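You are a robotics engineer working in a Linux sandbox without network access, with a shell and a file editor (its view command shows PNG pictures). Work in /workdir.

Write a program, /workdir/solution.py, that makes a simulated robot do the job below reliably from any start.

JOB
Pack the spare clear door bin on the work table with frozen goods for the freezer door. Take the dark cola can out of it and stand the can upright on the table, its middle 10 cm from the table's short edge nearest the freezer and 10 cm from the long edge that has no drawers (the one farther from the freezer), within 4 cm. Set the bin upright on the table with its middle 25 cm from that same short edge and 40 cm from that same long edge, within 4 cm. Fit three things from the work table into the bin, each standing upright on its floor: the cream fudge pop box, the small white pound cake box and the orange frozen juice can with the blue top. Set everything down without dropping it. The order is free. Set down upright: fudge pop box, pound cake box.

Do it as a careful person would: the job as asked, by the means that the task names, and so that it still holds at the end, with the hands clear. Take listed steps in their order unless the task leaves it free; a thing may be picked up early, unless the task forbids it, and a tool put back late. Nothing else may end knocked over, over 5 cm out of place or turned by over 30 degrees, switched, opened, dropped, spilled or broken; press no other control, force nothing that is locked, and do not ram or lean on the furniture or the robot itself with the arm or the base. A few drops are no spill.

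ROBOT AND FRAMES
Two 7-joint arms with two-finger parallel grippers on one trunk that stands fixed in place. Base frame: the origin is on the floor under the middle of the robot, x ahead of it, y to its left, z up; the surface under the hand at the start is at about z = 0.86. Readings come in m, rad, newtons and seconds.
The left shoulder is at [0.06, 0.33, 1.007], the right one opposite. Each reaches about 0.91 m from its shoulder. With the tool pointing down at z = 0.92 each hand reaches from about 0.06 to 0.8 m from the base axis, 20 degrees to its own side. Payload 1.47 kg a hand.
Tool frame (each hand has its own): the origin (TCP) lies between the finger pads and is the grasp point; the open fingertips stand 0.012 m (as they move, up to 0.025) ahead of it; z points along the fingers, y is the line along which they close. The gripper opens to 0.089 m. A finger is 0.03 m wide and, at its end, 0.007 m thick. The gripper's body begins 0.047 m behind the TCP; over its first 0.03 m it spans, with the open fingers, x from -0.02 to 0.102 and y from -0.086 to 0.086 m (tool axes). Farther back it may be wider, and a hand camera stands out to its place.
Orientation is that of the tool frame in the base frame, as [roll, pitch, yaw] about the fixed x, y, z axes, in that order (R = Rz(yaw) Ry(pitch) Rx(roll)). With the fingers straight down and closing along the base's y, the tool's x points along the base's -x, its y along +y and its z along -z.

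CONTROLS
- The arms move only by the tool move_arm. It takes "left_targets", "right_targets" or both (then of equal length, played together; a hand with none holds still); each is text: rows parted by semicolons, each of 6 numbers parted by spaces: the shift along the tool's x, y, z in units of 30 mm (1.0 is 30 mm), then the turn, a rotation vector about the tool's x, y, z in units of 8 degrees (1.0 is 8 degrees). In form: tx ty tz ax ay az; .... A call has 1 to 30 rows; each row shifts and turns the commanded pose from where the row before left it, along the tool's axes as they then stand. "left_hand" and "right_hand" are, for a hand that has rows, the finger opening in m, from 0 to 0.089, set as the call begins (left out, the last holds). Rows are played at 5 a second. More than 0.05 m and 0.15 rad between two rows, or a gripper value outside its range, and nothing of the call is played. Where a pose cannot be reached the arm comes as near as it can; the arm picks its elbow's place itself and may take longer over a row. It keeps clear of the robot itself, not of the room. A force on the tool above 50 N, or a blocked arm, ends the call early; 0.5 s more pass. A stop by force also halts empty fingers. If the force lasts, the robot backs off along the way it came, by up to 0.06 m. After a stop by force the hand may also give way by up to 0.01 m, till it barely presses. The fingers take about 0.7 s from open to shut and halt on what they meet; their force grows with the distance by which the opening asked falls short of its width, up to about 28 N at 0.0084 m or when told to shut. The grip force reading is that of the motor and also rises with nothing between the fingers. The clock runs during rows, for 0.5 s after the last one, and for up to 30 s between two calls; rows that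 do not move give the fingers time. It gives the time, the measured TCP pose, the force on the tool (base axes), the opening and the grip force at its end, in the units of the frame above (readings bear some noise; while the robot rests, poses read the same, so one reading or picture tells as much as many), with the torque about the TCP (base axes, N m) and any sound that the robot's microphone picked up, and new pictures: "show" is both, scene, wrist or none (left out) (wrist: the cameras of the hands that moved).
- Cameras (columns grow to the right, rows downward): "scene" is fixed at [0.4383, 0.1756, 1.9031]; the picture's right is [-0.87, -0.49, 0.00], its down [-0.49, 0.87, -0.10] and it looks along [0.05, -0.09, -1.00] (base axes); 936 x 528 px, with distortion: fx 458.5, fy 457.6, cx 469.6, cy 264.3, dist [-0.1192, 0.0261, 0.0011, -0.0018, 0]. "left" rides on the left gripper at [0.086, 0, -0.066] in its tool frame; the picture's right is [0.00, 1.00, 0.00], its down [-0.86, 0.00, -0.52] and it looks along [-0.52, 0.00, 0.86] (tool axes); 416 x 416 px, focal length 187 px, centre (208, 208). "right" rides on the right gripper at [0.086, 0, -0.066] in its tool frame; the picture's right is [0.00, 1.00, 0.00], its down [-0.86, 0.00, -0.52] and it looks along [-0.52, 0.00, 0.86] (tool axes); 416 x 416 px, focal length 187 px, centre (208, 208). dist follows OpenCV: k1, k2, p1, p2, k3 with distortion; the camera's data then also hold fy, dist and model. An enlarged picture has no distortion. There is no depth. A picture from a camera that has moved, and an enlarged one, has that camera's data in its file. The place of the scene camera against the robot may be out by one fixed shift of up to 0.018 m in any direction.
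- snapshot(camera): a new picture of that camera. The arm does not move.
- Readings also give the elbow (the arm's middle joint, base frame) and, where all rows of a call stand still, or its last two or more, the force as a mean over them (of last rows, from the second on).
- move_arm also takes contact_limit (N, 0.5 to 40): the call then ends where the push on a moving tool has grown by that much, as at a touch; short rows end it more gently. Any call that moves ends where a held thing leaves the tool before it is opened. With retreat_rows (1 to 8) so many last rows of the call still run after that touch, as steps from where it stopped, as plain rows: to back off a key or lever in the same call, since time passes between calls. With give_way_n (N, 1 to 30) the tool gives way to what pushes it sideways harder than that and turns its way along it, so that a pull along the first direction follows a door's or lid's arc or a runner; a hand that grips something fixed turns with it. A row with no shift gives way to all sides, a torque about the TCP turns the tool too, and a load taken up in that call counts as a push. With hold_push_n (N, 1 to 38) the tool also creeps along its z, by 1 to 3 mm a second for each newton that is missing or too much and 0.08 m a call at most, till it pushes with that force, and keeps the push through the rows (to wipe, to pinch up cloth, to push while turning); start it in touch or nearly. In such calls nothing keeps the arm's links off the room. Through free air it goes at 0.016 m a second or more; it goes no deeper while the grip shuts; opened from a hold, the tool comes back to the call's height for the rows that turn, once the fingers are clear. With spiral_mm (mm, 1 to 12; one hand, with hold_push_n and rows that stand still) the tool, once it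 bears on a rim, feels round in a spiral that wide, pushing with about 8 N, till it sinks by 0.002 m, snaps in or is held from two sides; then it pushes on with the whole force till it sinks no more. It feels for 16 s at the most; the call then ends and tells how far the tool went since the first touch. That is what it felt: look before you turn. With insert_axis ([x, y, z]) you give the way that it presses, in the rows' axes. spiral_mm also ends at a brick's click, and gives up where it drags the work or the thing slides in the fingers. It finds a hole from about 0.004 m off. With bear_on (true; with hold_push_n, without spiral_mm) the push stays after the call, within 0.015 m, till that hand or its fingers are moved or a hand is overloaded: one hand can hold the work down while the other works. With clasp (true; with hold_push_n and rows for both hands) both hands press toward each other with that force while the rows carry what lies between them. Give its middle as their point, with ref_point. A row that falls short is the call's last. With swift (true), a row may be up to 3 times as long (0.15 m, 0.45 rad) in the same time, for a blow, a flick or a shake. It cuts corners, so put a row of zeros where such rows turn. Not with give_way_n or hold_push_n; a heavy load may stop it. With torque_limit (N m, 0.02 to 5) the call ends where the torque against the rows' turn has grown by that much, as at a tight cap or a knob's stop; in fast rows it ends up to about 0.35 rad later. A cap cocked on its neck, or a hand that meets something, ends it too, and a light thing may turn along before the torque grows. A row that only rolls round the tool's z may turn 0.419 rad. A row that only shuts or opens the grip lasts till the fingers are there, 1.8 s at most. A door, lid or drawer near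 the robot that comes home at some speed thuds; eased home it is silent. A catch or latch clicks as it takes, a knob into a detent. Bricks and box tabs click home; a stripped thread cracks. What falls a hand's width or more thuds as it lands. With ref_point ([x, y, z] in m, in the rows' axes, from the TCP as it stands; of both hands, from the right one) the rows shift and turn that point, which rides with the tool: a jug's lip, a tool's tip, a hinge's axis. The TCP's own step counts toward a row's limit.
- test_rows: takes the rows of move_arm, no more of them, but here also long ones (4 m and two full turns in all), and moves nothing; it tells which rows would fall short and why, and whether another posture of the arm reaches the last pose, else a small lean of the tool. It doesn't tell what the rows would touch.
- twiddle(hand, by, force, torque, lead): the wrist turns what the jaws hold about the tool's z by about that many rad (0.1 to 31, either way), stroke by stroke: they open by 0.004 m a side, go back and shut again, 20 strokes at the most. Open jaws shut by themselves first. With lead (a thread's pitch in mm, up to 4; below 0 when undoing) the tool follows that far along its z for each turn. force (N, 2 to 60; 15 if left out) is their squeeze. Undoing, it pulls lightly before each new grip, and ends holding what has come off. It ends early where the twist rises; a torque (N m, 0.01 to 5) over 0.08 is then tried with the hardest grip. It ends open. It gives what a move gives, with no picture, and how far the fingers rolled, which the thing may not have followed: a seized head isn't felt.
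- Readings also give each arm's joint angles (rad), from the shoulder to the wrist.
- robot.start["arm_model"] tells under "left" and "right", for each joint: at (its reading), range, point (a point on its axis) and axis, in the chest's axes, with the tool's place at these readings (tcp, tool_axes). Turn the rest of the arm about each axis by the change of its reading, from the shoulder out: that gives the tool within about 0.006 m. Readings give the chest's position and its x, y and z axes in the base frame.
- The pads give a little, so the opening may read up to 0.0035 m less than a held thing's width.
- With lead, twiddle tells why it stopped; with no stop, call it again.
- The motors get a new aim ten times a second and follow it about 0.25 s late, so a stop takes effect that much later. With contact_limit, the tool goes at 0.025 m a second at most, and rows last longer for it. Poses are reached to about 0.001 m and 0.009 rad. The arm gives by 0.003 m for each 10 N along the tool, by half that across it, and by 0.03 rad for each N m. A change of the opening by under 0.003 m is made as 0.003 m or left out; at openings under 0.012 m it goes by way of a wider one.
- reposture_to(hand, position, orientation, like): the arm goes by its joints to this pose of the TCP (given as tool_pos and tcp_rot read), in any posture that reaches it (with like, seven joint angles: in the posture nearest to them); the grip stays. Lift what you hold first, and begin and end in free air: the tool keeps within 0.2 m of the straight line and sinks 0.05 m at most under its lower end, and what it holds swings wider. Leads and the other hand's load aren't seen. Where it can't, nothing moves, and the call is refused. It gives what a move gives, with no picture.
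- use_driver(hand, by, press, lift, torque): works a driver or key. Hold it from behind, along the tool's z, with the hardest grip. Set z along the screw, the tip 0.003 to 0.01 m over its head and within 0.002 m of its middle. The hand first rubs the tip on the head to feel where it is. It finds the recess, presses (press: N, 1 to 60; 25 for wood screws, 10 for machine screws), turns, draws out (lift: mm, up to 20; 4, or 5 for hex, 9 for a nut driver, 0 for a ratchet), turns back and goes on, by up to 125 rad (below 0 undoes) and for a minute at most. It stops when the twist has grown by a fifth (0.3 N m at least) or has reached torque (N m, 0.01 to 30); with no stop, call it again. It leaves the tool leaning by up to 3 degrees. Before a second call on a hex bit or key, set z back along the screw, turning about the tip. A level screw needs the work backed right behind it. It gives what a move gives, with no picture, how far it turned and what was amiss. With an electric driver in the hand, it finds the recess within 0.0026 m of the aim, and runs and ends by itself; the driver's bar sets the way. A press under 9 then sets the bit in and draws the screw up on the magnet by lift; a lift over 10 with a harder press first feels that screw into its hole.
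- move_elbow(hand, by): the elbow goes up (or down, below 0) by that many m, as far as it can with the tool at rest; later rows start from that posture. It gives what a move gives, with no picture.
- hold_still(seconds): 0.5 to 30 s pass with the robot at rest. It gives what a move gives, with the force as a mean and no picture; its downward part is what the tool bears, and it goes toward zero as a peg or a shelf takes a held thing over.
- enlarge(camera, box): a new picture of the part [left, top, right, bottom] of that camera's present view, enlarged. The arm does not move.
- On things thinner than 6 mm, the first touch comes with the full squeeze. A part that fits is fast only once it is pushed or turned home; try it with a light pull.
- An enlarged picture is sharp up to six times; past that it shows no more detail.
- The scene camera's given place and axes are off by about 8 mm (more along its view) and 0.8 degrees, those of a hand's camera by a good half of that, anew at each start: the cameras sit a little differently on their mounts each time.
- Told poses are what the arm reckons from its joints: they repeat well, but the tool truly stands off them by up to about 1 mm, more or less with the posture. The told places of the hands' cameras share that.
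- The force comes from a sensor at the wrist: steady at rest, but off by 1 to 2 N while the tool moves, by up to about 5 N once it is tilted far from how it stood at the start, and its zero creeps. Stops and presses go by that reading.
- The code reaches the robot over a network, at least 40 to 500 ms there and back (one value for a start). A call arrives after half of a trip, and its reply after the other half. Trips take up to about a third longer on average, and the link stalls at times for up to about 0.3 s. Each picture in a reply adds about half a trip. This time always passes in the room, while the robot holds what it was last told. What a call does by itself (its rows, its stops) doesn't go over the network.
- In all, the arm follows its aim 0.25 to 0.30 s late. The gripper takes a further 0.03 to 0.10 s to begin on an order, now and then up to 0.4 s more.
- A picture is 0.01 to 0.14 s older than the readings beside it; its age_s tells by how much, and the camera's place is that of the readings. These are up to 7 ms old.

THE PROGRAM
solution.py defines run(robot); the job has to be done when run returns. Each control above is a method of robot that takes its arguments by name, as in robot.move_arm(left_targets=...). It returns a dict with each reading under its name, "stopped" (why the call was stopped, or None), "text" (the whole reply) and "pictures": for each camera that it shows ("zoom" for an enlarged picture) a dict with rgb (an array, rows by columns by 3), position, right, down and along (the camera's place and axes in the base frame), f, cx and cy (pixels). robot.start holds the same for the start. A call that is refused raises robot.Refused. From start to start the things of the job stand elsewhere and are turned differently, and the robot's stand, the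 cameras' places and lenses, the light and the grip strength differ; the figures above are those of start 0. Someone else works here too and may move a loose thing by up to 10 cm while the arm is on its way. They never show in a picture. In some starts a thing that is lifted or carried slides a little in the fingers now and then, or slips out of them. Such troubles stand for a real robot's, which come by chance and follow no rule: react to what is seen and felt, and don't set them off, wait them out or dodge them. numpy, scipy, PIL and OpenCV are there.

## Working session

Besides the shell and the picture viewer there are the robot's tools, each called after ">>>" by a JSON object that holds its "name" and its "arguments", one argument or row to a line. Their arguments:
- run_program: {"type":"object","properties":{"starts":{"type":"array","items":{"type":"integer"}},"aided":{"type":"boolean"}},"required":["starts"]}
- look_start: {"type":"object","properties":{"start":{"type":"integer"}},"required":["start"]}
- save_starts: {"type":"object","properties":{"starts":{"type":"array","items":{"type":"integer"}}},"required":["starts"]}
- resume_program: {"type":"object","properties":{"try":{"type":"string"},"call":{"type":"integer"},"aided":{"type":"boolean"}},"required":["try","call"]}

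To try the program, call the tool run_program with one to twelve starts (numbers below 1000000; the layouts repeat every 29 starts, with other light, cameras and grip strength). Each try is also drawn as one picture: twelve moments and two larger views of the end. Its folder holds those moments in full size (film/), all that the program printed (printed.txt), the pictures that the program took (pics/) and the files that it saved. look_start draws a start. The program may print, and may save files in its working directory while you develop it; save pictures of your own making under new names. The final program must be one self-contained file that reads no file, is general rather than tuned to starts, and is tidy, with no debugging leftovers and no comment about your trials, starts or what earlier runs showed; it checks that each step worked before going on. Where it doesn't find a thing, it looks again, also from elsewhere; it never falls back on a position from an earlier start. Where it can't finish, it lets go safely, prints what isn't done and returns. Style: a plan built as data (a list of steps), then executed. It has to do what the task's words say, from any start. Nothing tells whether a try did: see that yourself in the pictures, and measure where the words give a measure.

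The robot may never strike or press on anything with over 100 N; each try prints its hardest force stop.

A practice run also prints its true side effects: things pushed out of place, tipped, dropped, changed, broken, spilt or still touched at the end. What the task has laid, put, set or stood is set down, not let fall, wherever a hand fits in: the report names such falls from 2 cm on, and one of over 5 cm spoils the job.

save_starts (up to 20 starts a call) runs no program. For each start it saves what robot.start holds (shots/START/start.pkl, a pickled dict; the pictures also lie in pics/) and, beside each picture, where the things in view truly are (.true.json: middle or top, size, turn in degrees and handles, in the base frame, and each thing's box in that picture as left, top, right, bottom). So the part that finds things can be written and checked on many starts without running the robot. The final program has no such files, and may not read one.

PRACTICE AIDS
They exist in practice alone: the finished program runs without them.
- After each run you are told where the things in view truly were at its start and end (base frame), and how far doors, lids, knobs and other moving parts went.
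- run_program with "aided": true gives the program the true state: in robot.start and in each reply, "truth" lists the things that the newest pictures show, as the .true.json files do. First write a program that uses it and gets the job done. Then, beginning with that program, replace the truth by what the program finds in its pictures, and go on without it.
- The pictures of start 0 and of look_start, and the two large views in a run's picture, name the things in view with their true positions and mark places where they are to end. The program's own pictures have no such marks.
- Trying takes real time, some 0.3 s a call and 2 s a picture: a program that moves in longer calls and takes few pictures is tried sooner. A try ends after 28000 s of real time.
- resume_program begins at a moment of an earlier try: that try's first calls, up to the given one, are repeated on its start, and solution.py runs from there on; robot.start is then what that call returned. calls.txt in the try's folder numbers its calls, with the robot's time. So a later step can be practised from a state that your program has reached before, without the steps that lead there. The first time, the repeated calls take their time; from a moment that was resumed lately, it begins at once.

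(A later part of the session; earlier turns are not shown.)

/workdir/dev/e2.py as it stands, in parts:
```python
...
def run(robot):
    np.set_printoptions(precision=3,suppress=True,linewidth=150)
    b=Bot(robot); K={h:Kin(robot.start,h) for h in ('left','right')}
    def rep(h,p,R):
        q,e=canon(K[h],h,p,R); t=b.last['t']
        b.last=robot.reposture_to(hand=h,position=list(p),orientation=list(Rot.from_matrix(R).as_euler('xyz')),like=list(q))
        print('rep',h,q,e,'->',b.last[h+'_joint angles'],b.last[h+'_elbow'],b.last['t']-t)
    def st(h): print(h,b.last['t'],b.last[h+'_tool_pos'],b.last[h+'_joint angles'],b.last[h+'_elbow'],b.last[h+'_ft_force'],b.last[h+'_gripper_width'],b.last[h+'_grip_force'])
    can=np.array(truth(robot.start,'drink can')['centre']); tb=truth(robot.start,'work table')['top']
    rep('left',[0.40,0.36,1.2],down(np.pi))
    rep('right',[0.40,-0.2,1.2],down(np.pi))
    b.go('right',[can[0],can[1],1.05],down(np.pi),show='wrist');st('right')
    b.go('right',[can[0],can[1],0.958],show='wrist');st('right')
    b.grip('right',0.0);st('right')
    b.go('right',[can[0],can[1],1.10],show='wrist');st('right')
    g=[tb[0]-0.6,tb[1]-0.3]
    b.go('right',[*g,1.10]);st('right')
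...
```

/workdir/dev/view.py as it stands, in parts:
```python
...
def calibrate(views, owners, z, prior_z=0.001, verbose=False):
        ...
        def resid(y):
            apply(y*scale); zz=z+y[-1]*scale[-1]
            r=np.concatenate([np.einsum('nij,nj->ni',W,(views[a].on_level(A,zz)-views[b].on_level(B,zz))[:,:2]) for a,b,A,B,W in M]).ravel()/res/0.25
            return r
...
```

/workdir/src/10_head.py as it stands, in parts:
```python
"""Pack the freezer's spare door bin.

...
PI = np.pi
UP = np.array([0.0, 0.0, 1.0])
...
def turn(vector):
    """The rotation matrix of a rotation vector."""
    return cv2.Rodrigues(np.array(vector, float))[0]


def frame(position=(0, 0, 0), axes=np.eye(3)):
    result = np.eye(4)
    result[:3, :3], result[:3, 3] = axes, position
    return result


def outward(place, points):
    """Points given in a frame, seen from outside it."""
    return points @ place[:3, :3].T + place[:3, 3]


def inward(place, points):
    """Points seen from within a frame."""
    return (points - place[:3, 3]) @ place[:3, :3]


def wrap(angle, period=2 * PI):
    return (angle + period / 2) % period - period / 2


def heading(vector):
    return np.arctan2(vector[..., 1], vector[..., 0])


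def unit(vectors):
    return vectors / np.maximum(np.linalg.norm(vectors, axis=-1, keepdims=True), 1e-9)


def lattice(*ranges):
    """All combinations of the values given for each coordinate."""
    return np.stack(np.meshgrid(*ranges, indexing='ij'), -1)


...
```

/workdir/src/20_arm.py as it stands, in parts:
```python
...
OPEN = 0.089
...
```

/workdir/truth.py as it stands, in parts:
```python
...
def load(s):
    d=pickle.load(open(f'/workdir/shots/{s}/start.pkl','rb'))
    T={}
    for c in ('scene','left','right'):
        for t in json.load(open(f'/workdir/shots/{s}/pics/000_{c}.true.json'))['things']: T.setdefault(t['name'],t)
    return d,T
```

View /tmp/a.png

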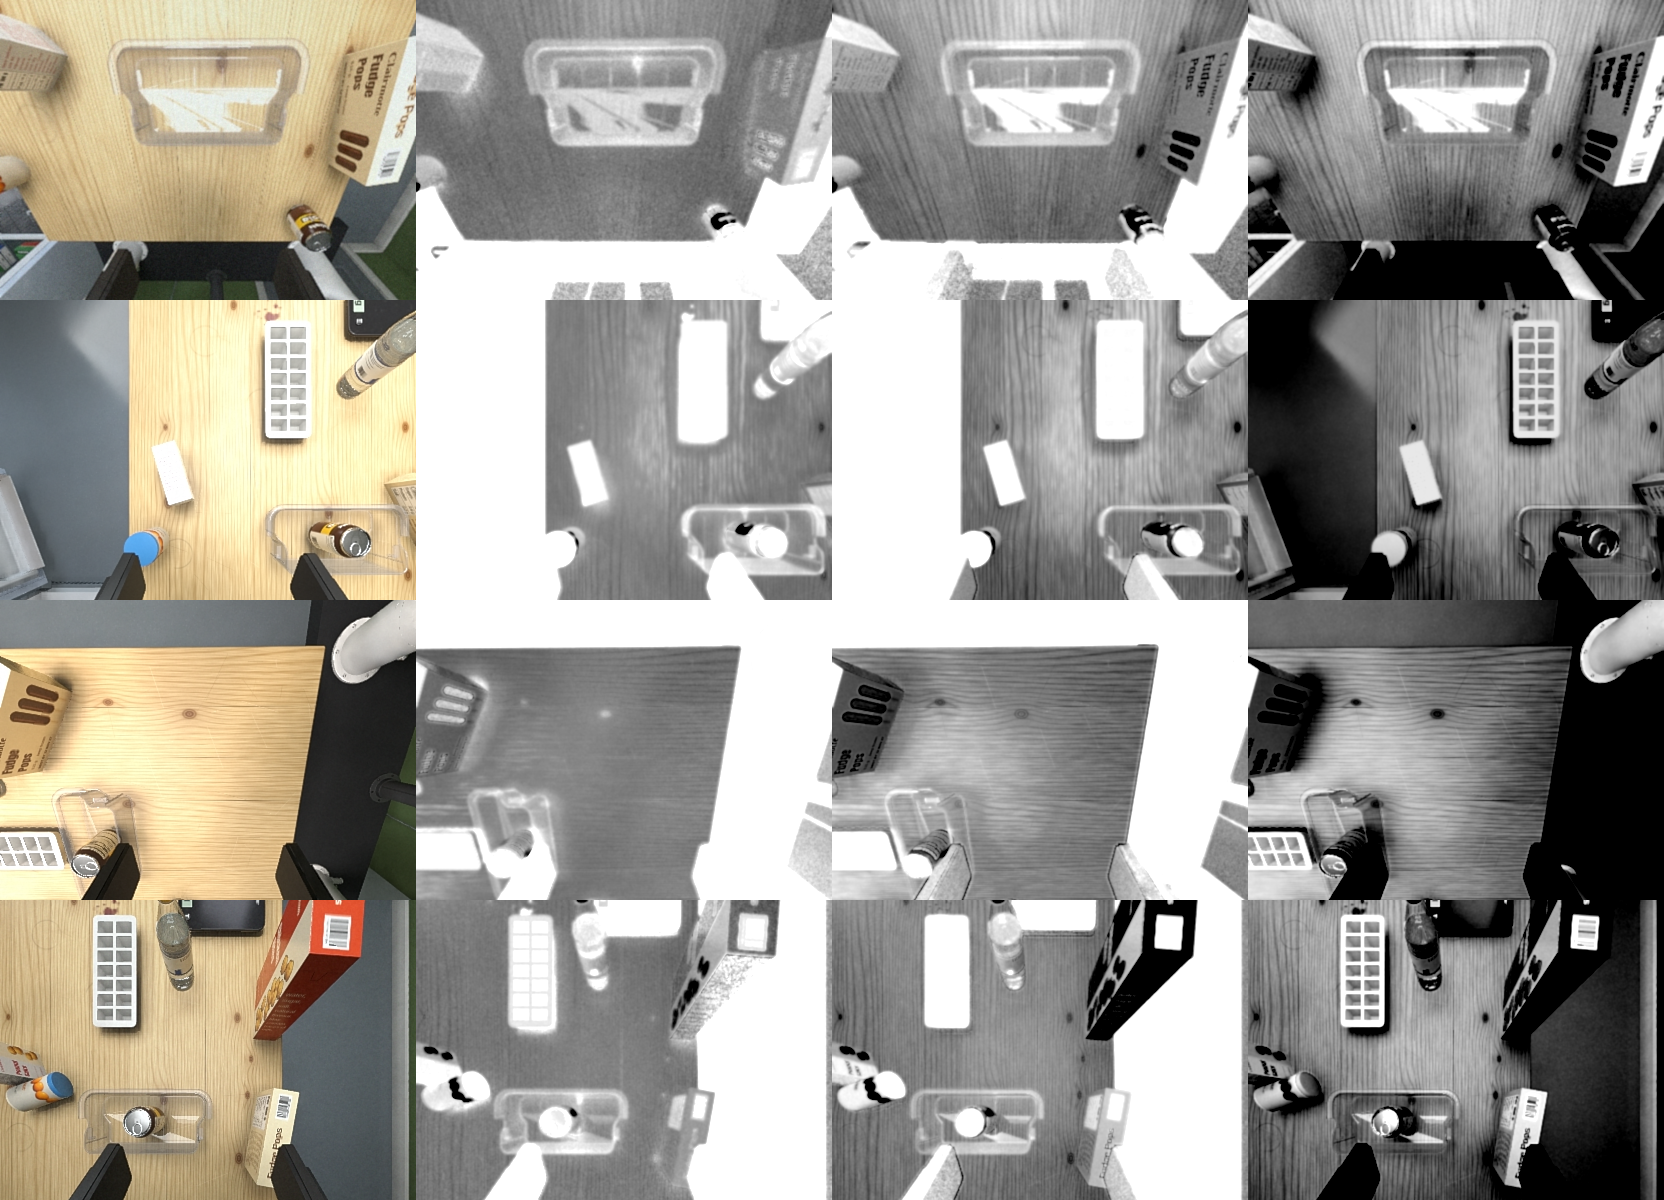

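```bash
cd /workdir; cat > src/30_shapes.py <<'E'

# -------------------------------------------------------------------- shapes

def block(low, high):
    """The corners of an axis-aligned block."""
    return np.array(list(product(*zip(low, high))), float)


def ring(radius, z, count=24):
    angles = np.arange(count) * 2 * PI / count
    return np.c_[radius * np.cos(angles), radius * np.sin(angles), np.full(count, z)]


def box_distance(points, half):
    beyond = np.abs(points) - half
    return np.linalg.norm(np.maximum(beyond, 0), axis=-1) + np.minimum(beyond.max(-1), 0)


def cut_up(segments, length=0.02):
    """Long segments as several short ones."""
    pieces = []
    for a, b in segments:
        ends = np.linspace(a, b, int(np.linalg.norm(b - a) / length) + 2)
        pieces += zip(ends, ends[1:])
    return np.array(pieces).reshape(-1, 2, 3)


def finger_reach(opening):
    """How far the fingertips stand ahead of the grasp point."""
    return 0.025 - 0.013 * (opening / OPEN) ** 3


def gripper_blocks(opening):
    """The gripper as (low, high) blocks in its tool frame: fingers and links, then the body."""
    pad, tip, knee = opening / 2, finger_reach(opening), 0.058 + 0.32 * opening
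    finger = [((-0.015, pad, tip - 0.012), (0.015, pad + 0.007, tip)),
              ((-0.015, pad, tip - 0.045), (0.015, pad + 0.013, tip - 0.012)),
              ((-0.012, pad, tip - 0.066), (0.012, pad + 0.032, tip - 0.045)),
              ((-0.010, pad + 0.015, tip - 0.095), (0.010, knee, tip - 0.066))]
    mirrored = [((a[0], -b[1], a[2]), (b[0], -a[1], b[2])) for a, b in finger]
    return finger + mirrored + [((-0.025, -0.052, -0.09), (0.025, 0.052, -0.046))]


def gripper_points(opening):
    """Points that outline the gripper, its camera and the wrist, in the tool frame."""
    blocks = gripper_blocks(opening) + [((0.078, -0.014, -0.1), (0.112, 0.014, -0.063)),
                                        ((-0.06, -0.018, -0.125), (0.07, 0.018, -0.088)),
                                        ((-0.04, -0.05, -0.17), (0.04, 0.05, -0.125)),
                                        ((-0.05, -0.05, -0.27), (0.05, 0.05, -0.2))]
    middles = [(0, y, -0.046) for y in (-0.025, 0, 0.025)]
    middles += [(x, y, -0.046) for x in (-0.025, 0.025) for y in (-0.025, 0, 0.025)]
    return np.vstack([block(*b) for b in blocks] + [middles])


STANDING = np.eye(3)
ON_SIDE = turn([0, PI / 2, 0])
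ON_FACE = turn([0, 0, PI / 2]) @ turn([PI / 2, 0, 0])


@dataclass
class Patch:
    """How a level part of a thing looks from above: a cue, weighted over the part's area."""
    cue: str
    height: float
    region: callable
    weight: float


def oblong(half_x, half_y, middle_x=0.0):
    return lambda x, y: (abs(x - middle_x) < half_x) & (abs(y) < half_y)


def border(half_x, half_y, width=0.012):
    inner, outer = oblong(half_x, half_y), oblong(half_x + width, half_y + width)
    return lambda x, y: outer(x, y) & ~inner(x, y)


def annulus(inner, outer):
    return lambda x, y: (np.hypot(x, y) >= inner) & (np.hypot(x, y) < outer)


@dataclass(eq=False)
class Thing:
    """A solid with its frame at its middle and z toward its top."""
    name: str
    size: tuple
    place: np.ndarray = field(default=None, init=False)
    least_support = 0.45

    @property
    def half(self):
        return np.array(self.size) / 2

    @property
    def upright(self):
        return self.place[2, 2] > 0.97

    def rest_height(self, axes):
        """How high the frame lies over what the thing rests on."""
        return -(self.corners @ axes[2]).min()

    def distance(self, points):
        """Signed distance to the surface, for points in the thing's frame."""
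        return box_distance(points, self.half)

    def edges(self, view, place):
        """The outline and the borders of the faces in sight, as short segments."""
        eye = inward(place, view.position)
        pixels = view.project(outward(place, self.corners)).astype(np.float32)
        loops = [cv2.convexHull(pixels, returnPoints=False)[:, 0]]
        loops += [face for face, normal in self.faces
                  if unit(eye - self.corners[face].mean(0)) @ normal > 0.15]
        pairs = {tuple(sorted(pair)) for loop in loops for pair in zip(loop, np.roll(loop, 1))}
        return cut_up(self.corners[np.array(sorted(pairs))]), None


class Carton(Thing):
    def __init__(self, name, size):
        super().__init__(name, size)
        self.corners = block(-self.half, self.half)
        loops = ([0, 1, 3, 2], [4, 5, 7, 6], [0, 1, 5, 4], [2, 3, 7, 6], [0, 2, 6, 4], [1, 3, 7, 5])
        self.faces = [(loop, unit(self.corners[loop].mean(0))) for loop in loops]
        self.skin = cut_up([self.corners[[a, b]] for loop in loops
                            for a, b in zip(loop, np.roll(loop, 1))], 0.04)[:, 0]

    def looks(self):
        """For each way of resting: the axes, the span of yaws that differ, and the patches."""
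        for axes in (STANDING, ON_SIDE, ON_FACE):
            x, y, z = np.abs(axes) @ self.half
            yield axes, PI, [Patch('pale', 2 * z, oblong(x, y), 0.5),
                             Patch('pale', 2 * z, border(x, y), -0.5)]


class Can(Thing):
    def __init__(self, name, profile, standing, lying):
        """profile: (radius, height) from the foot up; standing and lying: its patches."""
        radii, heights = np.array(profile).T
        super().__init__(name, (2 * radii.max(), 2 * radii.max(), heights[-1]))
        self.standing, self.lying = standing, lying
        self.corners = np.vstack([ring(r, z - self.half[2]) for r, z in profile])
        index = np.arange(len(self.corners)).reshape(len(profile), -1)
        self.faces = [(index[0], -UP), (index[-1], UP)]
        self.skin = np.vstack([ring(self.half[0], z * self.half[2], 12) for z in (-1, -0.3, 0.3, 1)])

    def looks(self):
        yield STANDING, 0, self.standing
        yield ON_SIDE, 2 * PI, self.lying

    def distance(self, points):
        flat = np.stack([np.linalg.norm(points[..., :2], axis=-1), points[..., 2]], -1)
        return box_distance(flat, self.half[1:])


class Bin(Thing):
    """The door bin.  Its frame lies under the middle of its floor, x toward the lipped front."""
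    FLOOR, BACK_HEIGHT, FRONT_HEIGHT, WALL = 0.003, 0.096, 0.072, 0.0025
    BACK_X = -0.0655
    least_support = 0.35
    # Half of the wall, from the back round to the front: foot (x, y), rim (x, y, z), lip width.
    HALF_WALL = np.array([(-60.5, 0, -64.3, 0, 96, 0), (-60.5, 102, -64.3, 102, 96, 0),
                          (-57.8, 108, -60.8, 111, 96, 0), (-51, 110.5, -52, 114.5, 96, 0),
                          (-38, 110.5, -38, 114.5, 96, 0), (-10, 110.5, -10, 114, 73, 0),
                          (11, 125.5, 10, 129, 72, 0), (12, 125.5, 11, 129, 72, 16),
                          (40, 125.5, 40, 129, 72, 16), (52, 120.5, 54, 123, 72, 13),
                          (56.5, 109, 59, 109, 72, 9.5), (56.5, 0, 59, 0, 72, 9.5)]) / 1000

    def __init__(self, name):
        super().__init__(name, (0.138, 0.296, 0.096))
        wall = np.vstack([self.HALF_WALL, self.HALF_WALL[-2::-1] * [1, -1, 1, -1, 1, 1]])
        self.foot = np.c_[wall[:, :2], np.full(len(wall), self.FLOOR)]
        steps = unit(np.diff(self.foot, axis=0))
        along = unit(np.vstack([steps[-1:] + steps[:1], steps[:-1] + steps[1:], steps[-1:] + steps[:1]]))
        out, rim = np.cross(UP, along), wall[:, 2:5]
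        self.lines = np.stack([self.foot, self.foot + self.WALL * out - self.FLOOR * UP,
                               rim, rim + (self.WALL + wall[:, 5:]) * out], 1)
        self.pieces = np.stack([cut for a, b in zip(self.lines, self.lines[1:])
                                for ends in [np.linspace(a, b, int(np.linalg.norm(b[0] - a[0]) / 0.02) + 2)]
                                for cut in zip(ends, ends[1:])])
        self.pieces = self.pieces[np.linalg.norm(self.pieces[:, 0, 0] - self.pieces[:, 1, 0], axis=1) > 0.005]
        self.corners = self.lines.reshape(-1, 3)
        self.skin = self.pieces[::2, 0, 1::2].reshape(-1, 3)

    def rest_height(self, axes):
        return 0.0

    def offset(self, x, y):
        """How far places lie outside the floor's outline."""
        half = self.HALF_WALL[:, :2]
        point = np.stack([x, abs(y)], -1)[..., None, :] - half[:-1]
        leg = np.diff(half, axis=0)
        share = np.clip((point * leg).sum(-1) / (leg * leg).sum(-1), 0, 1)
        gap = np.linalg.norm(point - share[..., None] * leg, axis=-1).min(-1)
        within = (x > half[0, 0]) & (x < half[-1, 0]) & (abs(y) < np.interp(x, *half[1:-1].T))
        return np.where(within, -gap, gap)

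    def looks(self):
        def band(low, high):
            return lambda x, y: (self.offset(x, y) > low) & (self.offset(x, y) < high)

        def lip(x, y):
            return band(0.003, 0.015)(x, y) & (x > 0.012)

        def back(x, y):
            return band(0.001, 0.007)(x, y) & (x < -0.035)
        yield STANDING, 2 * PI, [
            Patch('ridge', 0.012, band(-0.002, 0.004), 0.3), Patch('ridge', 0.04, band(-0.001, 0.005), 0.3),
            Patch('ridge', 0.07, lip, 0.25), Patch('ridge', 0.09, back, 0.15),
            Patch('ridge', 0.04, band(0.025, 0.04), -0.15)]

    def distance(self, points):
        x, y, z = np.moveaxis(points, -1, 0)
        rim = np.interp(x, (-0.038, -0.01), (self.BACK_HEIGHT, self.FRONT_HEIGHT))
        lip = np.where(x > 0.01, 0.016, 0.004)
        offset = self.offset(x, y) - 0.04 * z
        across = np.maximum(-offset, offset - lip)
        return np.hypot(np.maximum(across, 0), np.maximum(z - rim, 0)) + np.minimum(np.maximum(across, z - rim), 0)

    def edges(self, view, place):
        """Both borders of each piece of wall as it is seen, and the side on which the wall lies."""
        pixels = view.project(outward(place, self.pieces))
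        along = unit(pixels[:, 1, 0] - pixels[:, 0, 0])
        across = (pixels.mean(1) * np.c_[-along[:, 1], along[:, 0]][:, None]).sum(-1)
        index = np.arange(len(across))
        segments = [self.pieces[index, :, pick] for pick in (across.argmin(1), across.argmax(1))]
        return np.concatenate(segments), np.repeat([1, -1], len(index))


def make_things():
    return {
        'juice': Can('frozen juice can', [(0.031, 0), (0.032, 0.095), (0.032, 0.111)],
                     [Patch('blue', 0.111, annulus(0, 0.032), 0.6),
                      Patch('blue', 0.111, annulus(0.034, 0.046), -0.4)],
                     [Patch('blue', 0.055, oblong(0.007, 0.024, 0.048), 0.5),
                      Patch('blue', 0.055, oblong(0.012, 0.024, 0.026), -0.15),
                      Patch('pale', 0.058, oblong(0.028, 0.02, -0.027), 0.3),
                      Patch('bare', 0.031, border(0.058, 0.035), 0.1)]),
        'cola': Can('cola can', [(0.026, 0), (0.033, 0.008), (0.033, 0.1), (0.0275, 0.115)],
                    [Patch('metal', 0.113, annulus(0, 0.025), 0.45),
                     Patch('brown', 0.104, annulus(0.028, 0.034), 0.55),
                     Patch('metal', 0.113, annulus(0.03, 0.04), -0.15)],
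                    [Patch('brown', 0.058, oblong(0.008, 0.022, 0.044), 0.3),
                     Patch('brown', 0.06, oblong(0.055, 0.024), 0.4),
                     Patch('bare', 0.033, border(0.06, 0.037), 0.3)]),
        'fudge': Carton('fudge pop box', (0.19, 0.05, 0.125)),
        'cake': Carton('pound cake box', (0.075, 0.05, 0.125)),
        'bin': Bin('door bin'),
    }

E
cat > src/40_vision.py <<'E'

# -------------------------------------------------------------------- vision

SEARCH_AREA = ((0.14, 1.06), (-0.42, 0.7))
# Mixes of the three colours, each relative to the wood's: brightness, haze and redness.
# Haze is blind to the wood's grain and shows clear plastic.
COLOUR_MIX = np.array([[0.3, 0.35, 0.35], [0, -2.5, 2.05], [1.2, -1.2, 0]], np.float32)


def ramp(values, low, high):
    return np.clip((values - low) / (high - low), 0, 1)


class View:
    """A picture of a hand camera, with its geometry and its colour cues."""

    def __init__(self, picture, tool, opening, mount, wood=None):
        self.focal = picture['f']
        self.centre = np.array([picture['cx'], picture['cy']]) - 0.5
        axes = np.array([picture['right'], picture['down'], picture['along']]).T
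        self.told = frame(picture['position'], Rotation.from_matrix(axes).as_matrix())
        self.tool, self.opening = tool, opening
        self.set_mount(mount)
        self.rgb = picture['rgb'].astype(np.float32) + 10
        self.open_view = self.blank(1)
        for part in gripper_blocks(opening):
            self.paint(self.open_view, outward(tool, block(*part)), 0, margin=0.035 * self.focal)
        smooth = cv2.GaussianBlur(self.rgb, (0, 0), 0.7)
        self.wood = self.wood_colour(smooth) if wood is None else wood
        self.colour = smooth / self.wood
        self.cues = self.colour_cues()

    def set_mount(self, mount):
        """mount: how far the camera is shifted and turned from where it is said to be."""
        self.place = self.told @ frame(mount[:3], turn(mount[3:]))
        self.position = self.place[:3, 3]

    def blank(self, value):
        return np.full(self.rgb.shape[:2], value, np.float32)

    def wood_colour(self, smooth):
        red, green, blue = smooth[self.open_view > 0].T
        woody = (red > 1.15 * blue) & (red < 2.1 * blue) & (green > 0.75 * red) & (red > green) & (green > 80)
        if woody.sum() < 200:
            return np.array([215, 190, 140], np.float32)
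        return np.median([red[woody], green[woody], blue[woody]], axis=1)

    def colour_cues(self):
        """Maps from 0 to 1 that tell how much each pixel looks like each kind of surface."""
        red, green, blue = np.moveaxis(np.log(self.colour), -1, 0)
        haze, cool = 0.82 * blue - green, blue - (red + green) / 2
        capped = np.clip(haze, -0.05, 0.2)
        width = int(self.focal / 14) * 2 + 1
        ridge = capped - cv2.blur(cv2.erode(capped, np.ones((5, 5))), (width, width))
        is_blue = ramp(blue - red, 0.62, 0.82) * ramp(blue, -0.2, 0.05)
        bare = ramp(-cool, -0.17, -0.1) * ramp(cool, -0.3, -0.2) * ramp(green, -0.9, -0.6)
        return {'pale': ramp(cool, 0.04, 0.14) * ramp(green, -0.45, -0.2) * ramp(red - blue, -0.7, -0.55),
                'blue': is_blue,
                'brown': ramp(-green, 0.45, 0.8) * ramp(red - green, 0.0, 0.12),
                'metal': ramp(haze, 0.08, 0.18) * ramp(green, -1.5, -1.1) * ramp(red - green, 0.12, 0.02) * (1 - is_blue),
                'bare': bare * ramp(-abs(red - green), -0.2, -0.12),
                'ridge': ramp(ridge, 0.0, 0.06) * ramp(-haze, -0.4, -0.3),
                'floor': ramp(cool, 0.25, 0.35) * ramp(-green, 0.1, 0.3)}

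    def project(self, points):
        local = inward(self.place, points)
        return local[..., :2] / np.maximum(local[..., 2:], 1e-3) * self.focal + self.centre

    def on_level(self, pixels, z):
        """Where the rays through pixels meet a level plane."""
        rays = (pixels - self.centre) / self.focal @ self.place[:3, :2].T + self.place[:3, 2]
        return self.position + rays * (z - self.position[2]) / np.minimum(rays[..., 2:], -1e-3)

    def paint(self, image, points, value, margin=0):
        """Fill the outline of a convex solid."""
        hull = cv2.convexHull(np.clip(self.project(points), -5000, 5000).round().astype(np.int32))
        cv2.fillConvexPoly(image, hull, value)
        cv2.polylines(image, [hull], True, value, int(2 * margin) + 1)

    @staticmethod
    def read(image, pixels):
        """The image at a 2-D array of pixel places; 0 outside it."""
        pixels = np.clip(pixels, -99, 9999).astype(np.float32)
        return cv2.remap(image, pixels[..., 0], pixels[..., 1], cv2.INTER_LINEAR)

    def sees(self, points, blockers=()):
        """Which points lie in the picture, hidden neither by the gripper nor by one of the blockers."""
        seen = self.read(self.open_view, self.project(points)[None])[0] > 0.99
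        for thing in blockers:
            eye = inward(thing.place, self.position)
            rays = inward(thing.place, points) - eye + 1e-9
            a, b = (-thing.half - 0.002 - eye) / rays, (thing.half + 0.002 - eye) / rays
            enter, leave = np.minimum(a, b).max(1), np.maximum(a, b).min(1)
            seen &= (enter > leave) | (enter > 1) | (leave < 0)
        return seen


def level_grid(area, z, pitch):
    return lattice(np.arange(*area[0], pitch), np.arange(*area[1], pitch), [z])[:, :, 0]


def level_map(views, cue, grid):
    """What the views say of a cue on a level grid: from -1 (all deny it) to 1 (all show it)."""
    votes, voters = 0, 0.05
    for view in views:
        pixels, rays = view.project(grid), unit(view.position - grid)
        weight = view.read(view.open_view, pixels) * ramp(rays[..., 2], 0.3, 0.8)
        votes = votes + weight * (2 * view.read(view.cues[cue], pixels) - 1)
        voters = voters + weight
    return (votes / voters).astype(np.float32)


def match_grain(first, second, grid, pitch, reach, half=18):
    """Patches of grain common to two level maps: their places in each, and how sharply they match."""
    (grain_a, whole_a), (grain_b, whole_b) = first, second
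    edge, found = half + reach, []
    for i, j in product(*(range(edge, n - edge, 24) for n in grain_a.shape)):
        if not (whole_a[i, j] and whole_b[i, j]):
            continue
        score = cv2.matchTemplate(grain_b[i - edge:i + edge + 1, j - edge:j + edge + 1],
                                  grain_a[i - half:i + half + 1, j - half:j + half + 1],
                                  cv2.TM_CCOEFF_NORMED)
        k, m = np.unravel_index(score[1:-1, 1:-1].argmax(), (2 * reach - 1,) * 2)
        n = score[k:k + 3, m:m + 3].astype(float)
        skew = (n[2, 2] + n[0, 0] - n[0, 2] - n[2, 0]) / 4
        bend = -np.array([[n[2, 1] + n[0, 1] - 2 * n[1, 1], skew], [skew, n[1, 2] + n[1, 0] - 2 * n[1, 1]]])
        sharpness, directions = np.linalg.eigh(bend)
        if n[1, 1] < 0.6 or n[1, 1] < n.max() or sharpness[0] <= 0:
            continue
        rest = np.linalg.solve(bend, [(n[2, 1] - n[0, 1]) / 2, (n[1, 2] - n[1, 0]) / 2])
        shift = (np.array([k, m]) + 1 - reach + np.clip(rest, -1, 1)) * pitch
        found.append((grid[i, j], grid[i, j] + [*shift, 0],
                      (directions * np.sqrt(sharpness / (1.02 - n[1, 1]))).T * 4 / pitch))
    return [np.array(column) for column in zip(*found)]


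def calibrate(views_by_side, table_z):
    """The camera mounts under which all views agree on the grain of the table."""
    pitch, spread = 0.0015, np.tile([0.004] * 3 + [0.007] * 3, len(views_by_side))
    views = [view for group in views_by_side.values() for view in group]
    grid = level_grid(SEARCH_AREA, table_z, pitch)

    def apply(scaled):
        mounts = dict(zip(views_by_side, (scaled * spread).reshape(-1, 6)))
        for side, group in views_by_side.items():
            for view in group:
                view.set_mount(mounts[side])
        return mounts

    def grain(view):
        pixels = view.project(grid)
        shade = view.read(np.log(view.rgb.sum(2)), pixels)
        shade = cv2.GaussianBlur(shade, (0, 0), 0.8) - cv2.GaussianBlur(shade, (0, 0), 4)
        bare = view.read(cv2.blur(view.cues['bare'], (3, 3)) * view.open_view, pixels) > 0.5
        bare &= unit(view.position - grid)[..., 2] > 0.62
        return np.clip(shade, -0.05, 0.05) * bare, cv2.blur(bare.astype(np.float32), (37, 37)) > 0.96

    def misfit(scaled):
        apply(scaled)
        gaps = [np.einsum('nij,nj->ni', weight, (a.on_level(in_a, table_z) - b.on_level(in_b, table_z))[:, :2])
                for a, b, in_a, in_b, weight in matches]
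        return np.concatenate([gap.ravel() for gap in gaps] + [scaled / 2])

    scaled = np.zeros(len(spread))
    for reach, tolerances in ((14, (8, 3, 1)), (5, (1,)), (3, (1,))):
        apply(scaled)
        maps, matches = [grain(view) for view in views], []
        for (a, map_a), (b, map_b) in combinations(zip(views, maps), 2):
            found = match_grain(map_a, map_b, grid, pitch, reach)
            if found:
                matches.append((a, b, a.project(found[0]), b.project(found[1]), found[2]))
        for tolerance in tolerances:
            scaled = least_squares(misfit, scaled, loss='cauchy', f_scale=tolerance).x
    return apply(scaled)


def find_edges(view, segments, sides, reach):
    """For segments in space: the picture's normals, and offset (px) and strength of the edges near them."""
    ends = view.project(segments)
    along = unit(ends[:, 1] - ends[:, 0])
    normals = np.c_[-along[:, 1], along[:, 0]]
    reach = np.clip(reach * view.focal / inward(view.place, segments.mean(1))[:, 2], 1.5, 30)
    offsets = np.arange(-2 * int(reach.max()) - 6, 2 * int(reach.max()) + 7) / 2
    profile = np.mean([view.read(view.colour, (ends[:, 0] * (1 - s) + ends[:, 1] * s)[:, None]
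                                 + offsets[:, None] * normals[:, None])
                       for s in np.linspace(0.08, 0.92, 7)], axis=0)
    light = ndimage.uniform_filter1d(profile.mean(2), 17, axis=1)[:, 2:-2, None] + 0.1
    slope = (profile[:, 4:] - profile[:, :-4]) / light @ COLOUR_MIX.T
    if sides is None:
        strength = np.linalg.norm(slope, axis=2)
    else:
        strength = 2 * np.maximum(slope[..., 1] * sides[:, None], 0)
    before, here, after, offsets = strength[:, :-2], strength[:, 1:-1], strength[:, 2:], offsets[3:-3]
    merit = (here >= before) * (here > after) * np.sqrt(np.minimum(here, 0.4))
    merit *= np.exp(-(offsets / reach[:, None]) ** 2) * (abs(offsets) <= reach[:, None] + 1)
    best = np.arange(len(merit)), merit.argmax(1)
    rest = (after - before)[best] / np.maximum(4 * here - 2 * before - 2 * after, 1e-6)[best]
    return normals, offsets[best[1]] + np.clip(rest, -0.5, 0.5) / 2, here[best] * (merit[best] > 0)


ON_TABLE = np.array([0.01, 0.01, 0, 0, 0, 0.2])


def fit(thing, views, place, freedom=ON_TABLE, axes=np.eye(3), blockers=(), reaches=(0.008, 0.005, 0.003)):
    """Move a thing's model until its edges lie on those in the views.

    freedom tells how far it may be expected to shift along and turn about the
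    axes.  Returns the place, the share of its edges found, and their number.
    """
    moved = np.zeros(6)
    for reach in (*reaches, 0.002, 0.0015):
        rates, gaps, scales, weights = [], [], [], []
        for view in views:
            segments, sides = thing.edges(view, place)
            segments = outward(place, segments)
            keep = view.sees(segments[:, 0], blockers) & view.sees(segments[:, 1], blockers)
            keep &= np.linalg.norm(np.diff(view.project(segments), axis=1)[:, 0], axis=1) > 1.5
            if not keep.any():
                continue
            segments, sides = segments[keep], None if sides is None else sides[keep]
            normals, offsets, strength = find_edges(view, segments, sides, reach)
            middles = segments.mean(1)
            local = inward(view.place, middles)
            pull = np.c_[normals, -(normals * local[:, :2]).sum(1) / local[:, 2]] @ view.place[:3, :3].T
            pixel = local[:, 2] / view.focal
            rates.append(np.c_[pull @ axes, np.cross(middles - place[:3, 3], pull) @ axes] * freedom)
            gaps.append(offsets * pixel)
            scales.append(np.hypot(0.5 * pixel, 0.0004))
            weights.append(ramp(strength, 0.04, 0.2))
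        if not rates:
            return place, 0.0, 0
        rates, gaps, scales, weights = map(np.concatenate, (rates, gaps, scales, weights))
        step = np.zeros(6)
        for share in (1, 0.5, 0.3):
            slack = np.maximum(share * reach, scales)
            trust = weights / (1 + ((gaps - rates @ step) / slack) ** 2) ** 2 / (2 * scales) ** 2
            step = np.linalg.solve(rates.T * trust @ rates + np.eye(6), rates.T @ (trust * gaps) - moved)
        moved += step
        place = frame(place[:3, 3] + axes @ (step * freedom)[:3],
                      turn(axes @ (step * freedom)[3:]) @ place[:3, :3])
    found = ramp(weights, 0.1, 0.4) * (abs(gaps - rates @ step) < 1.6 * scales)
    return place, found.mean(), len(found)


def guesses(thing, views, level, area, count=3, pitch=0.004):
    """The likeliest resting places of a thing, from its colours as seen from above: (score, place)."""
    reach = np.hypot(*np.sort(thing.half)[1:]) + 0.03
    span = np.arange(-int(reach / pitch), int(reach / pitch) + 1) * pitch
    x, y = np.meshgrid(span, span, indexing='ij')
    area = np.add(area, [-span[-1], span[-1]])
    found = []
    for axes, yaws, patches in thing.looks():
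        grids = [level_grid(area, level + patch.height, pitch) for patch in patches]
        maps = [level_map(views, patch.cue, grid) for patch, grid in zip(patches, grids)]
        masks = [patch.region(x, y).astype(np.float32) for patch in patches]
        yaws, scores = np.arange(0, yaws + 1e-6, PI / 36), []
        for yaw in yaws:
            spin = cv2.getRotationMatrix2D((len(span) // 2,) * 2, np.degrees(yaw), 1)
            kernels = [cv2.warpAffine(mask, spin, mask.shape) for mask in masks]
            scores.append(sum(cv2.filter2D(cue_map, -1, kernel * (patch.weight / kernel.sum()))
                              for patch, cue_map, kernel in zip(patches, maps, kernels)))
        inner = (slice(None),) + (slice(len(span) // 2, -(len(span) // 2)),) * 2
        scores, grid = np.array(scores)[inner], grids[0][inner[1:]]
        for _ in range(count):
            k, i, j = np.unravel_index(scores.argmax(), scores.shape)
            position = [*grid[i, j, :2], level + thing.rest_height(axes)]
            found.append((scores[k, i, j], frame(position, turn(yaws[k] * UP) @ axes)))
            alike = abs(wrap(yaws - yaws[k])) < 2
            scores[alike, max(i - 6, 0):i + 7, max(j - 6, 0):j + 7] = -1
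    return sorted(found, key=lambda guess: -guess[0])

E
cat > dev/load.py <<'E'
import pickle,glob,os,sys,time
exec(''.join(open(f).read() for f in sorted(glob.glob('/workdir/src/*.py'))))
np.set_printoptions(suppress=True,linewidth=170,precision=1)
NAMES={'juice':'frozen juice can','cola':'drink can','fudge':'fudge pop box','cake':'pound cake box','bin':'door bin'}
def survey(f):
    out,T=pickle.load(open(f,'rb'))
    c=f+'.mount'
    by={s:[View(o[1],o[2],o[3],np.zeros(6)) for o in out if o[0]==s] for s in ('left','right')}
    if not os.path.exists(c): pickle.dump(calibrate(by,0.86),open(c,'wb'))
    m=pickle.load(open(c,'rb'))
    return [View(o[1],o[2],o[3],m[o[0]]) for o in out],T,m
def err(key,place,t):
    c=np.array(t['centre']); p=place[:3,3].copy()
    if key=='bin': p=outward(place,np.array([0.002,0,0.048]))
    if key=='bin': dy=wrap(heading(place[:3,0])+PI/2-np.radians(t['yaw']))
    elif key in('fudge','cake') and not t['tilt']: dy=wrap(heading(place[:3,0])-np.radians(t['yaw']),PI)
    else: dy=0
    return np.r_[(p-c)*1000,np.degrees(dy)]
def draw(view,things,scale=1):
    im=np.clip(view.rgb-10,0,255).astype(np.uint8)[...,::-1].copy(); im=cv2.resize(im,None,fx=scale,fy=scale,interpolation=cv2.INTER_CUBIC)
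    for th,pl in things:
        seg,_=th.edges(view,pl)
        for a,b in ((view.project(outward(pl,seg))+.5)*scale-.5).clip(-3000,3000):
            b=a+(b-a)*.6; cv2.line(im,tuple((a*16).astype(int)),tuple((b*16).astype(int)),(0,200,0),1,cv2.LINE_AA,4)
    return im
E
cat > /tmp/t.py <<'E'
exec(open('/workdir/dev/load.py').read())
for f in sorted(glob.glob('runs/*/survey.pkl')):
    V,T,m=survey(f); print(f[5:16])
    for k,th in make_things().items():
        t=time.time(); G=guesses(th,V,0.863 if k=='cola' else 0.86,SEARCH_AREA); t1=time.time()-t
        s=''
        for g in G[:3]:
            pl,sup,n=fit(th,V,g[1]); e=err(k,pl,T[NAMES[k]])
            s+=' | %.2f %.2f %d %s'%(g[0],sup,n,e if abs(e).max()<10 else 'x')
        print('  ',k,s,'%.1f %.1f'%(t1,time.time()-t-t1) if 'start0' in f else '')
E
python3 /tmp/t.py
```

```text
009_start0/
   juice  | 0.96 0.76 159 [ 1.  -1.4  0.5  0. ] | 0.63 0.13 119 x | 0.53 0.14 107 x 1.6 0.1
   cola  | 0.64 0.21 176 x | 0.64 0.28 157 x | 0.51 0.24 190 x 1.3 0.1
   fudge  | 0.83 0.80 221 [-0.2 -0.8  0.5 -0.4] | 0.64 0.56 239 x | 0.62 0.52 205 x 1.4 0.1
   cake  | 0.76 0.28 61 x | 0.76 0.28 61 x | 0.71 0.79 147 x 1.3 0.1
   bin  | 0.51 0.44 578 [-0.4 -0.5  0.  -0.2] | 0.29 0.15 68 x | 0.25 0.16 83 x 1.6 0.0
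010_start1/
   juice  | 0.91 0.77 195 [-0.7 -0.4  0.5  0. ] | 0.33 0.10 193 x | 0.31 0.10 126 x 
   cola  | 0.64 0.28 95 x | 0.63 0.29 98 x | 0.62 0.21 87 x 
   fudge  | 0.73 0.77 224 [-0.5  0.3  0.5  0.7] | 0.61 0.27 195 x | 0.59 0.22 301 x 
   cake  | 0.71 0.83 154 [-0.6 -0.1  0.5 -0.5] | 0.67 0.43 133 x | 0.59 0.21 72 x 
   bin  | 0.39 0.54 572 [-1.6  0.4  0.  -0. ] | 0.18 0.20 202 x | 0.18 0.11 182 x 
010_start10
   juice  | 0.86 0.69 193 [-0.6  0.6  0.5  0. ] | 0.44 0.31 90 x | 0.43 0.29 85 x 
   cola  | 0.76 0.26 191 x | 0.75 0.19 202 x | 0.67 0.27 192 x 
   fudge  | 0.60 0.28 191 x | 0.60 0.73 216 [-2.5 -0.1  0.5 -0.7] | 0.59 0.20 295 x 
   cake  | 0.75 0.19 62 x | 0.75 0.28 62 x | 0.65 0.70 171 [ 1.3  0.3  0.5 -1.5] 
   bin  | 0.49 0.38 575 [-0.7 -0.3  0.   0.1] | 0.23 0.19 565 x | 0.21 0.20 555 x 
010_start16
   juice  | 0.79 0.81 228 [-0.7 -0.3  0.5  0. ] | 0.39 0.02 41 x | 0.38 0.26 43 x 
   cola  | 0.71 0.39 104 x | 0.71 0.36 95 x | 0.68 0.34 80 x 
   fudge  | 0.85 0.85 196 [-1.9  0.6  0.5  0.2] | 0.66 0.44 204 x | 0.64 0.49 188 x 
   cake  | 0.72 0.73 144 x | 0.71 0.50 135 x | 0.67 0.85 170 [-0.8 -0.5  0.5 -0.6] 
   bin  | 0.39 0.55 564 [-2.1  0.1  0.  -0.4] | 0.23 0.24 214 x | 0.22 0.24 263 x 
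010_start2/
   juice  | 0.93 0.79 198 [ 0.1 -1.   0.5  0. ] | 0.47 0.17 163 x | 0.46 0.20 160 x 
   cola  | 0.76 0.21 115 x | 0.76 0.12 135 x | 0.67 0.39 95 x 
   fudge  | 0.73 0.65 211 [-0.3  1.2  0.5 -0.1] | 0.73 0.65 211 [-0.3  1.2  0.5 -0.1] | 0.58 0.17 200 x 
   cake  | 0.70 0.52 132 x | 0.70 0.52 132 x | 0.55 0.36 185 x 
   bin  | 0.37 0.42 585 [-0.6  1.4  0.   0.1] | 0.21 0.14 101 x | 0.19 0.09 82 x 
010_start26
   juice  | 0.86 0.82 225 [0.8 0.5 0.5 0. ] | 0.41 0.00 40 x | 0.40 0.32 72 x 
   cola  | 0.83 0.28 82 x | 0.82 0.21 91 x | 0.74 0.37 70 x 
   fudge  | 0.63 0.92 250 [-0.3 -0.2  0.5  0.4] | 0.62 0.92 250 [-0.3 -0.2  0.5  0.4] | 0.56 0.06 114 x 
   cake  | 0.67 0.84 197 [ 0.7  0.3  0.5 -0.2] | 0.61 0.73 177 x | 0.61 0.73 177 x 
   bin  | 0.34 0.52 526 [ 0.4  0.1  0.  -0.3] | 0.10 0.08 145 x | 0.08 0.10 178 x 
010_start4/
   juice  | 0.94 0.77 216 [1.4 0.1 0.5 0. ] | 0.39 0.24 82 x | 0.37 0.28 76 x 
   cola  | 0.58 0.20 173 x | 0.57 0.21 196 x | 0.46 0.16 210 x 
   fudge  | 0.75 0.84 303 [ 0.8 -0.3  0.5 -0.2] | 0.63 0.46 291 x | 0.56 0.41 277 x 
   cake  | 0.78 0.26 58 x | 0.78 0.26 58 x | 0.72 0.81 181 [2.1 0.6 0.5 0. ] 
   bin  | 0.48 0.47 581 [ 0.4  0.7  0.  -0.1] | 0.25 0.08 57 x | 0.24 0.16 72 x 
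010_start5/
   juice  | 0.95 0.84 194 [0.1 0.8 0.5 0. ] | 0.50 0.18 157 x | 0.46 0.12 162 x 
   cola  | 0.61 0.25 144 x | 0.60 0.26 141 x | 0.57 0.24 124 x 
   fudge  | 0.73 0.89 289 [-0.6 -0.1  0.5 -0.1] | 0.57 0.10 153 x | 0.55 0.48 264 x 
   cake  | 0.71 0.49 182 x | 0.57 0.74 226 x | 0.56 0.17 83 x 
   bin  | 0.37 0.53 563 [-0.9  0.3  0.   0.1] | 0.16 0.16 148 x | 0.12 0.15 195 x 
010_start6/
   juice  | 0.62 0.71 218 [-0.4 -0.5  1.   0. ] | 0.43 0.36 84 x | 0.43 0.27 79 x 
   cola  | 0.65 0.17 190 x | 0.63 0.28 165 x | 0.54 0.23 172 x 
   fudge  | 0.75 0.78 274 [ 0.2  2.   0.5 -0. ] | 0.59 0.24 256 x | 0.59 0.23 261 x 
   cake  | 0.74 0.29 58 x | 0.74 0.29 58 x | 0.67 0.65 188 x 
   bin  | 0.47 0.39 574 [ 0.4  1.2  0.  -0.2] | 0.28 0.17 71 x | 0.28 0.17 64 x 
010_start7/
   juice  | 0.91 0.84 203 [0.1 0.2 0.5 0. ] | 0.42 0.28 83 x | 0.42 0.22 86 x 
   cola  | 0.78 0.21 181 x | 0.78 0.16 194 x | 0.69 0.23 190 x 
   fudge  | 0.78 0.91 234 [ 0.6 -0.7  0.5  0.2] | 0.67 0.51 216 x | 0.64 0.48 252 x 
   cake  | 0.77 0.30 60 x | 0.77 0.30 60 x | 0.69 0.60 168 x 
   bin  | 0.51 0.43 582 [0.2 0.2 0.  0.1] | 0.20 0.19 569 x | 0.20 0.21 581 x 
```

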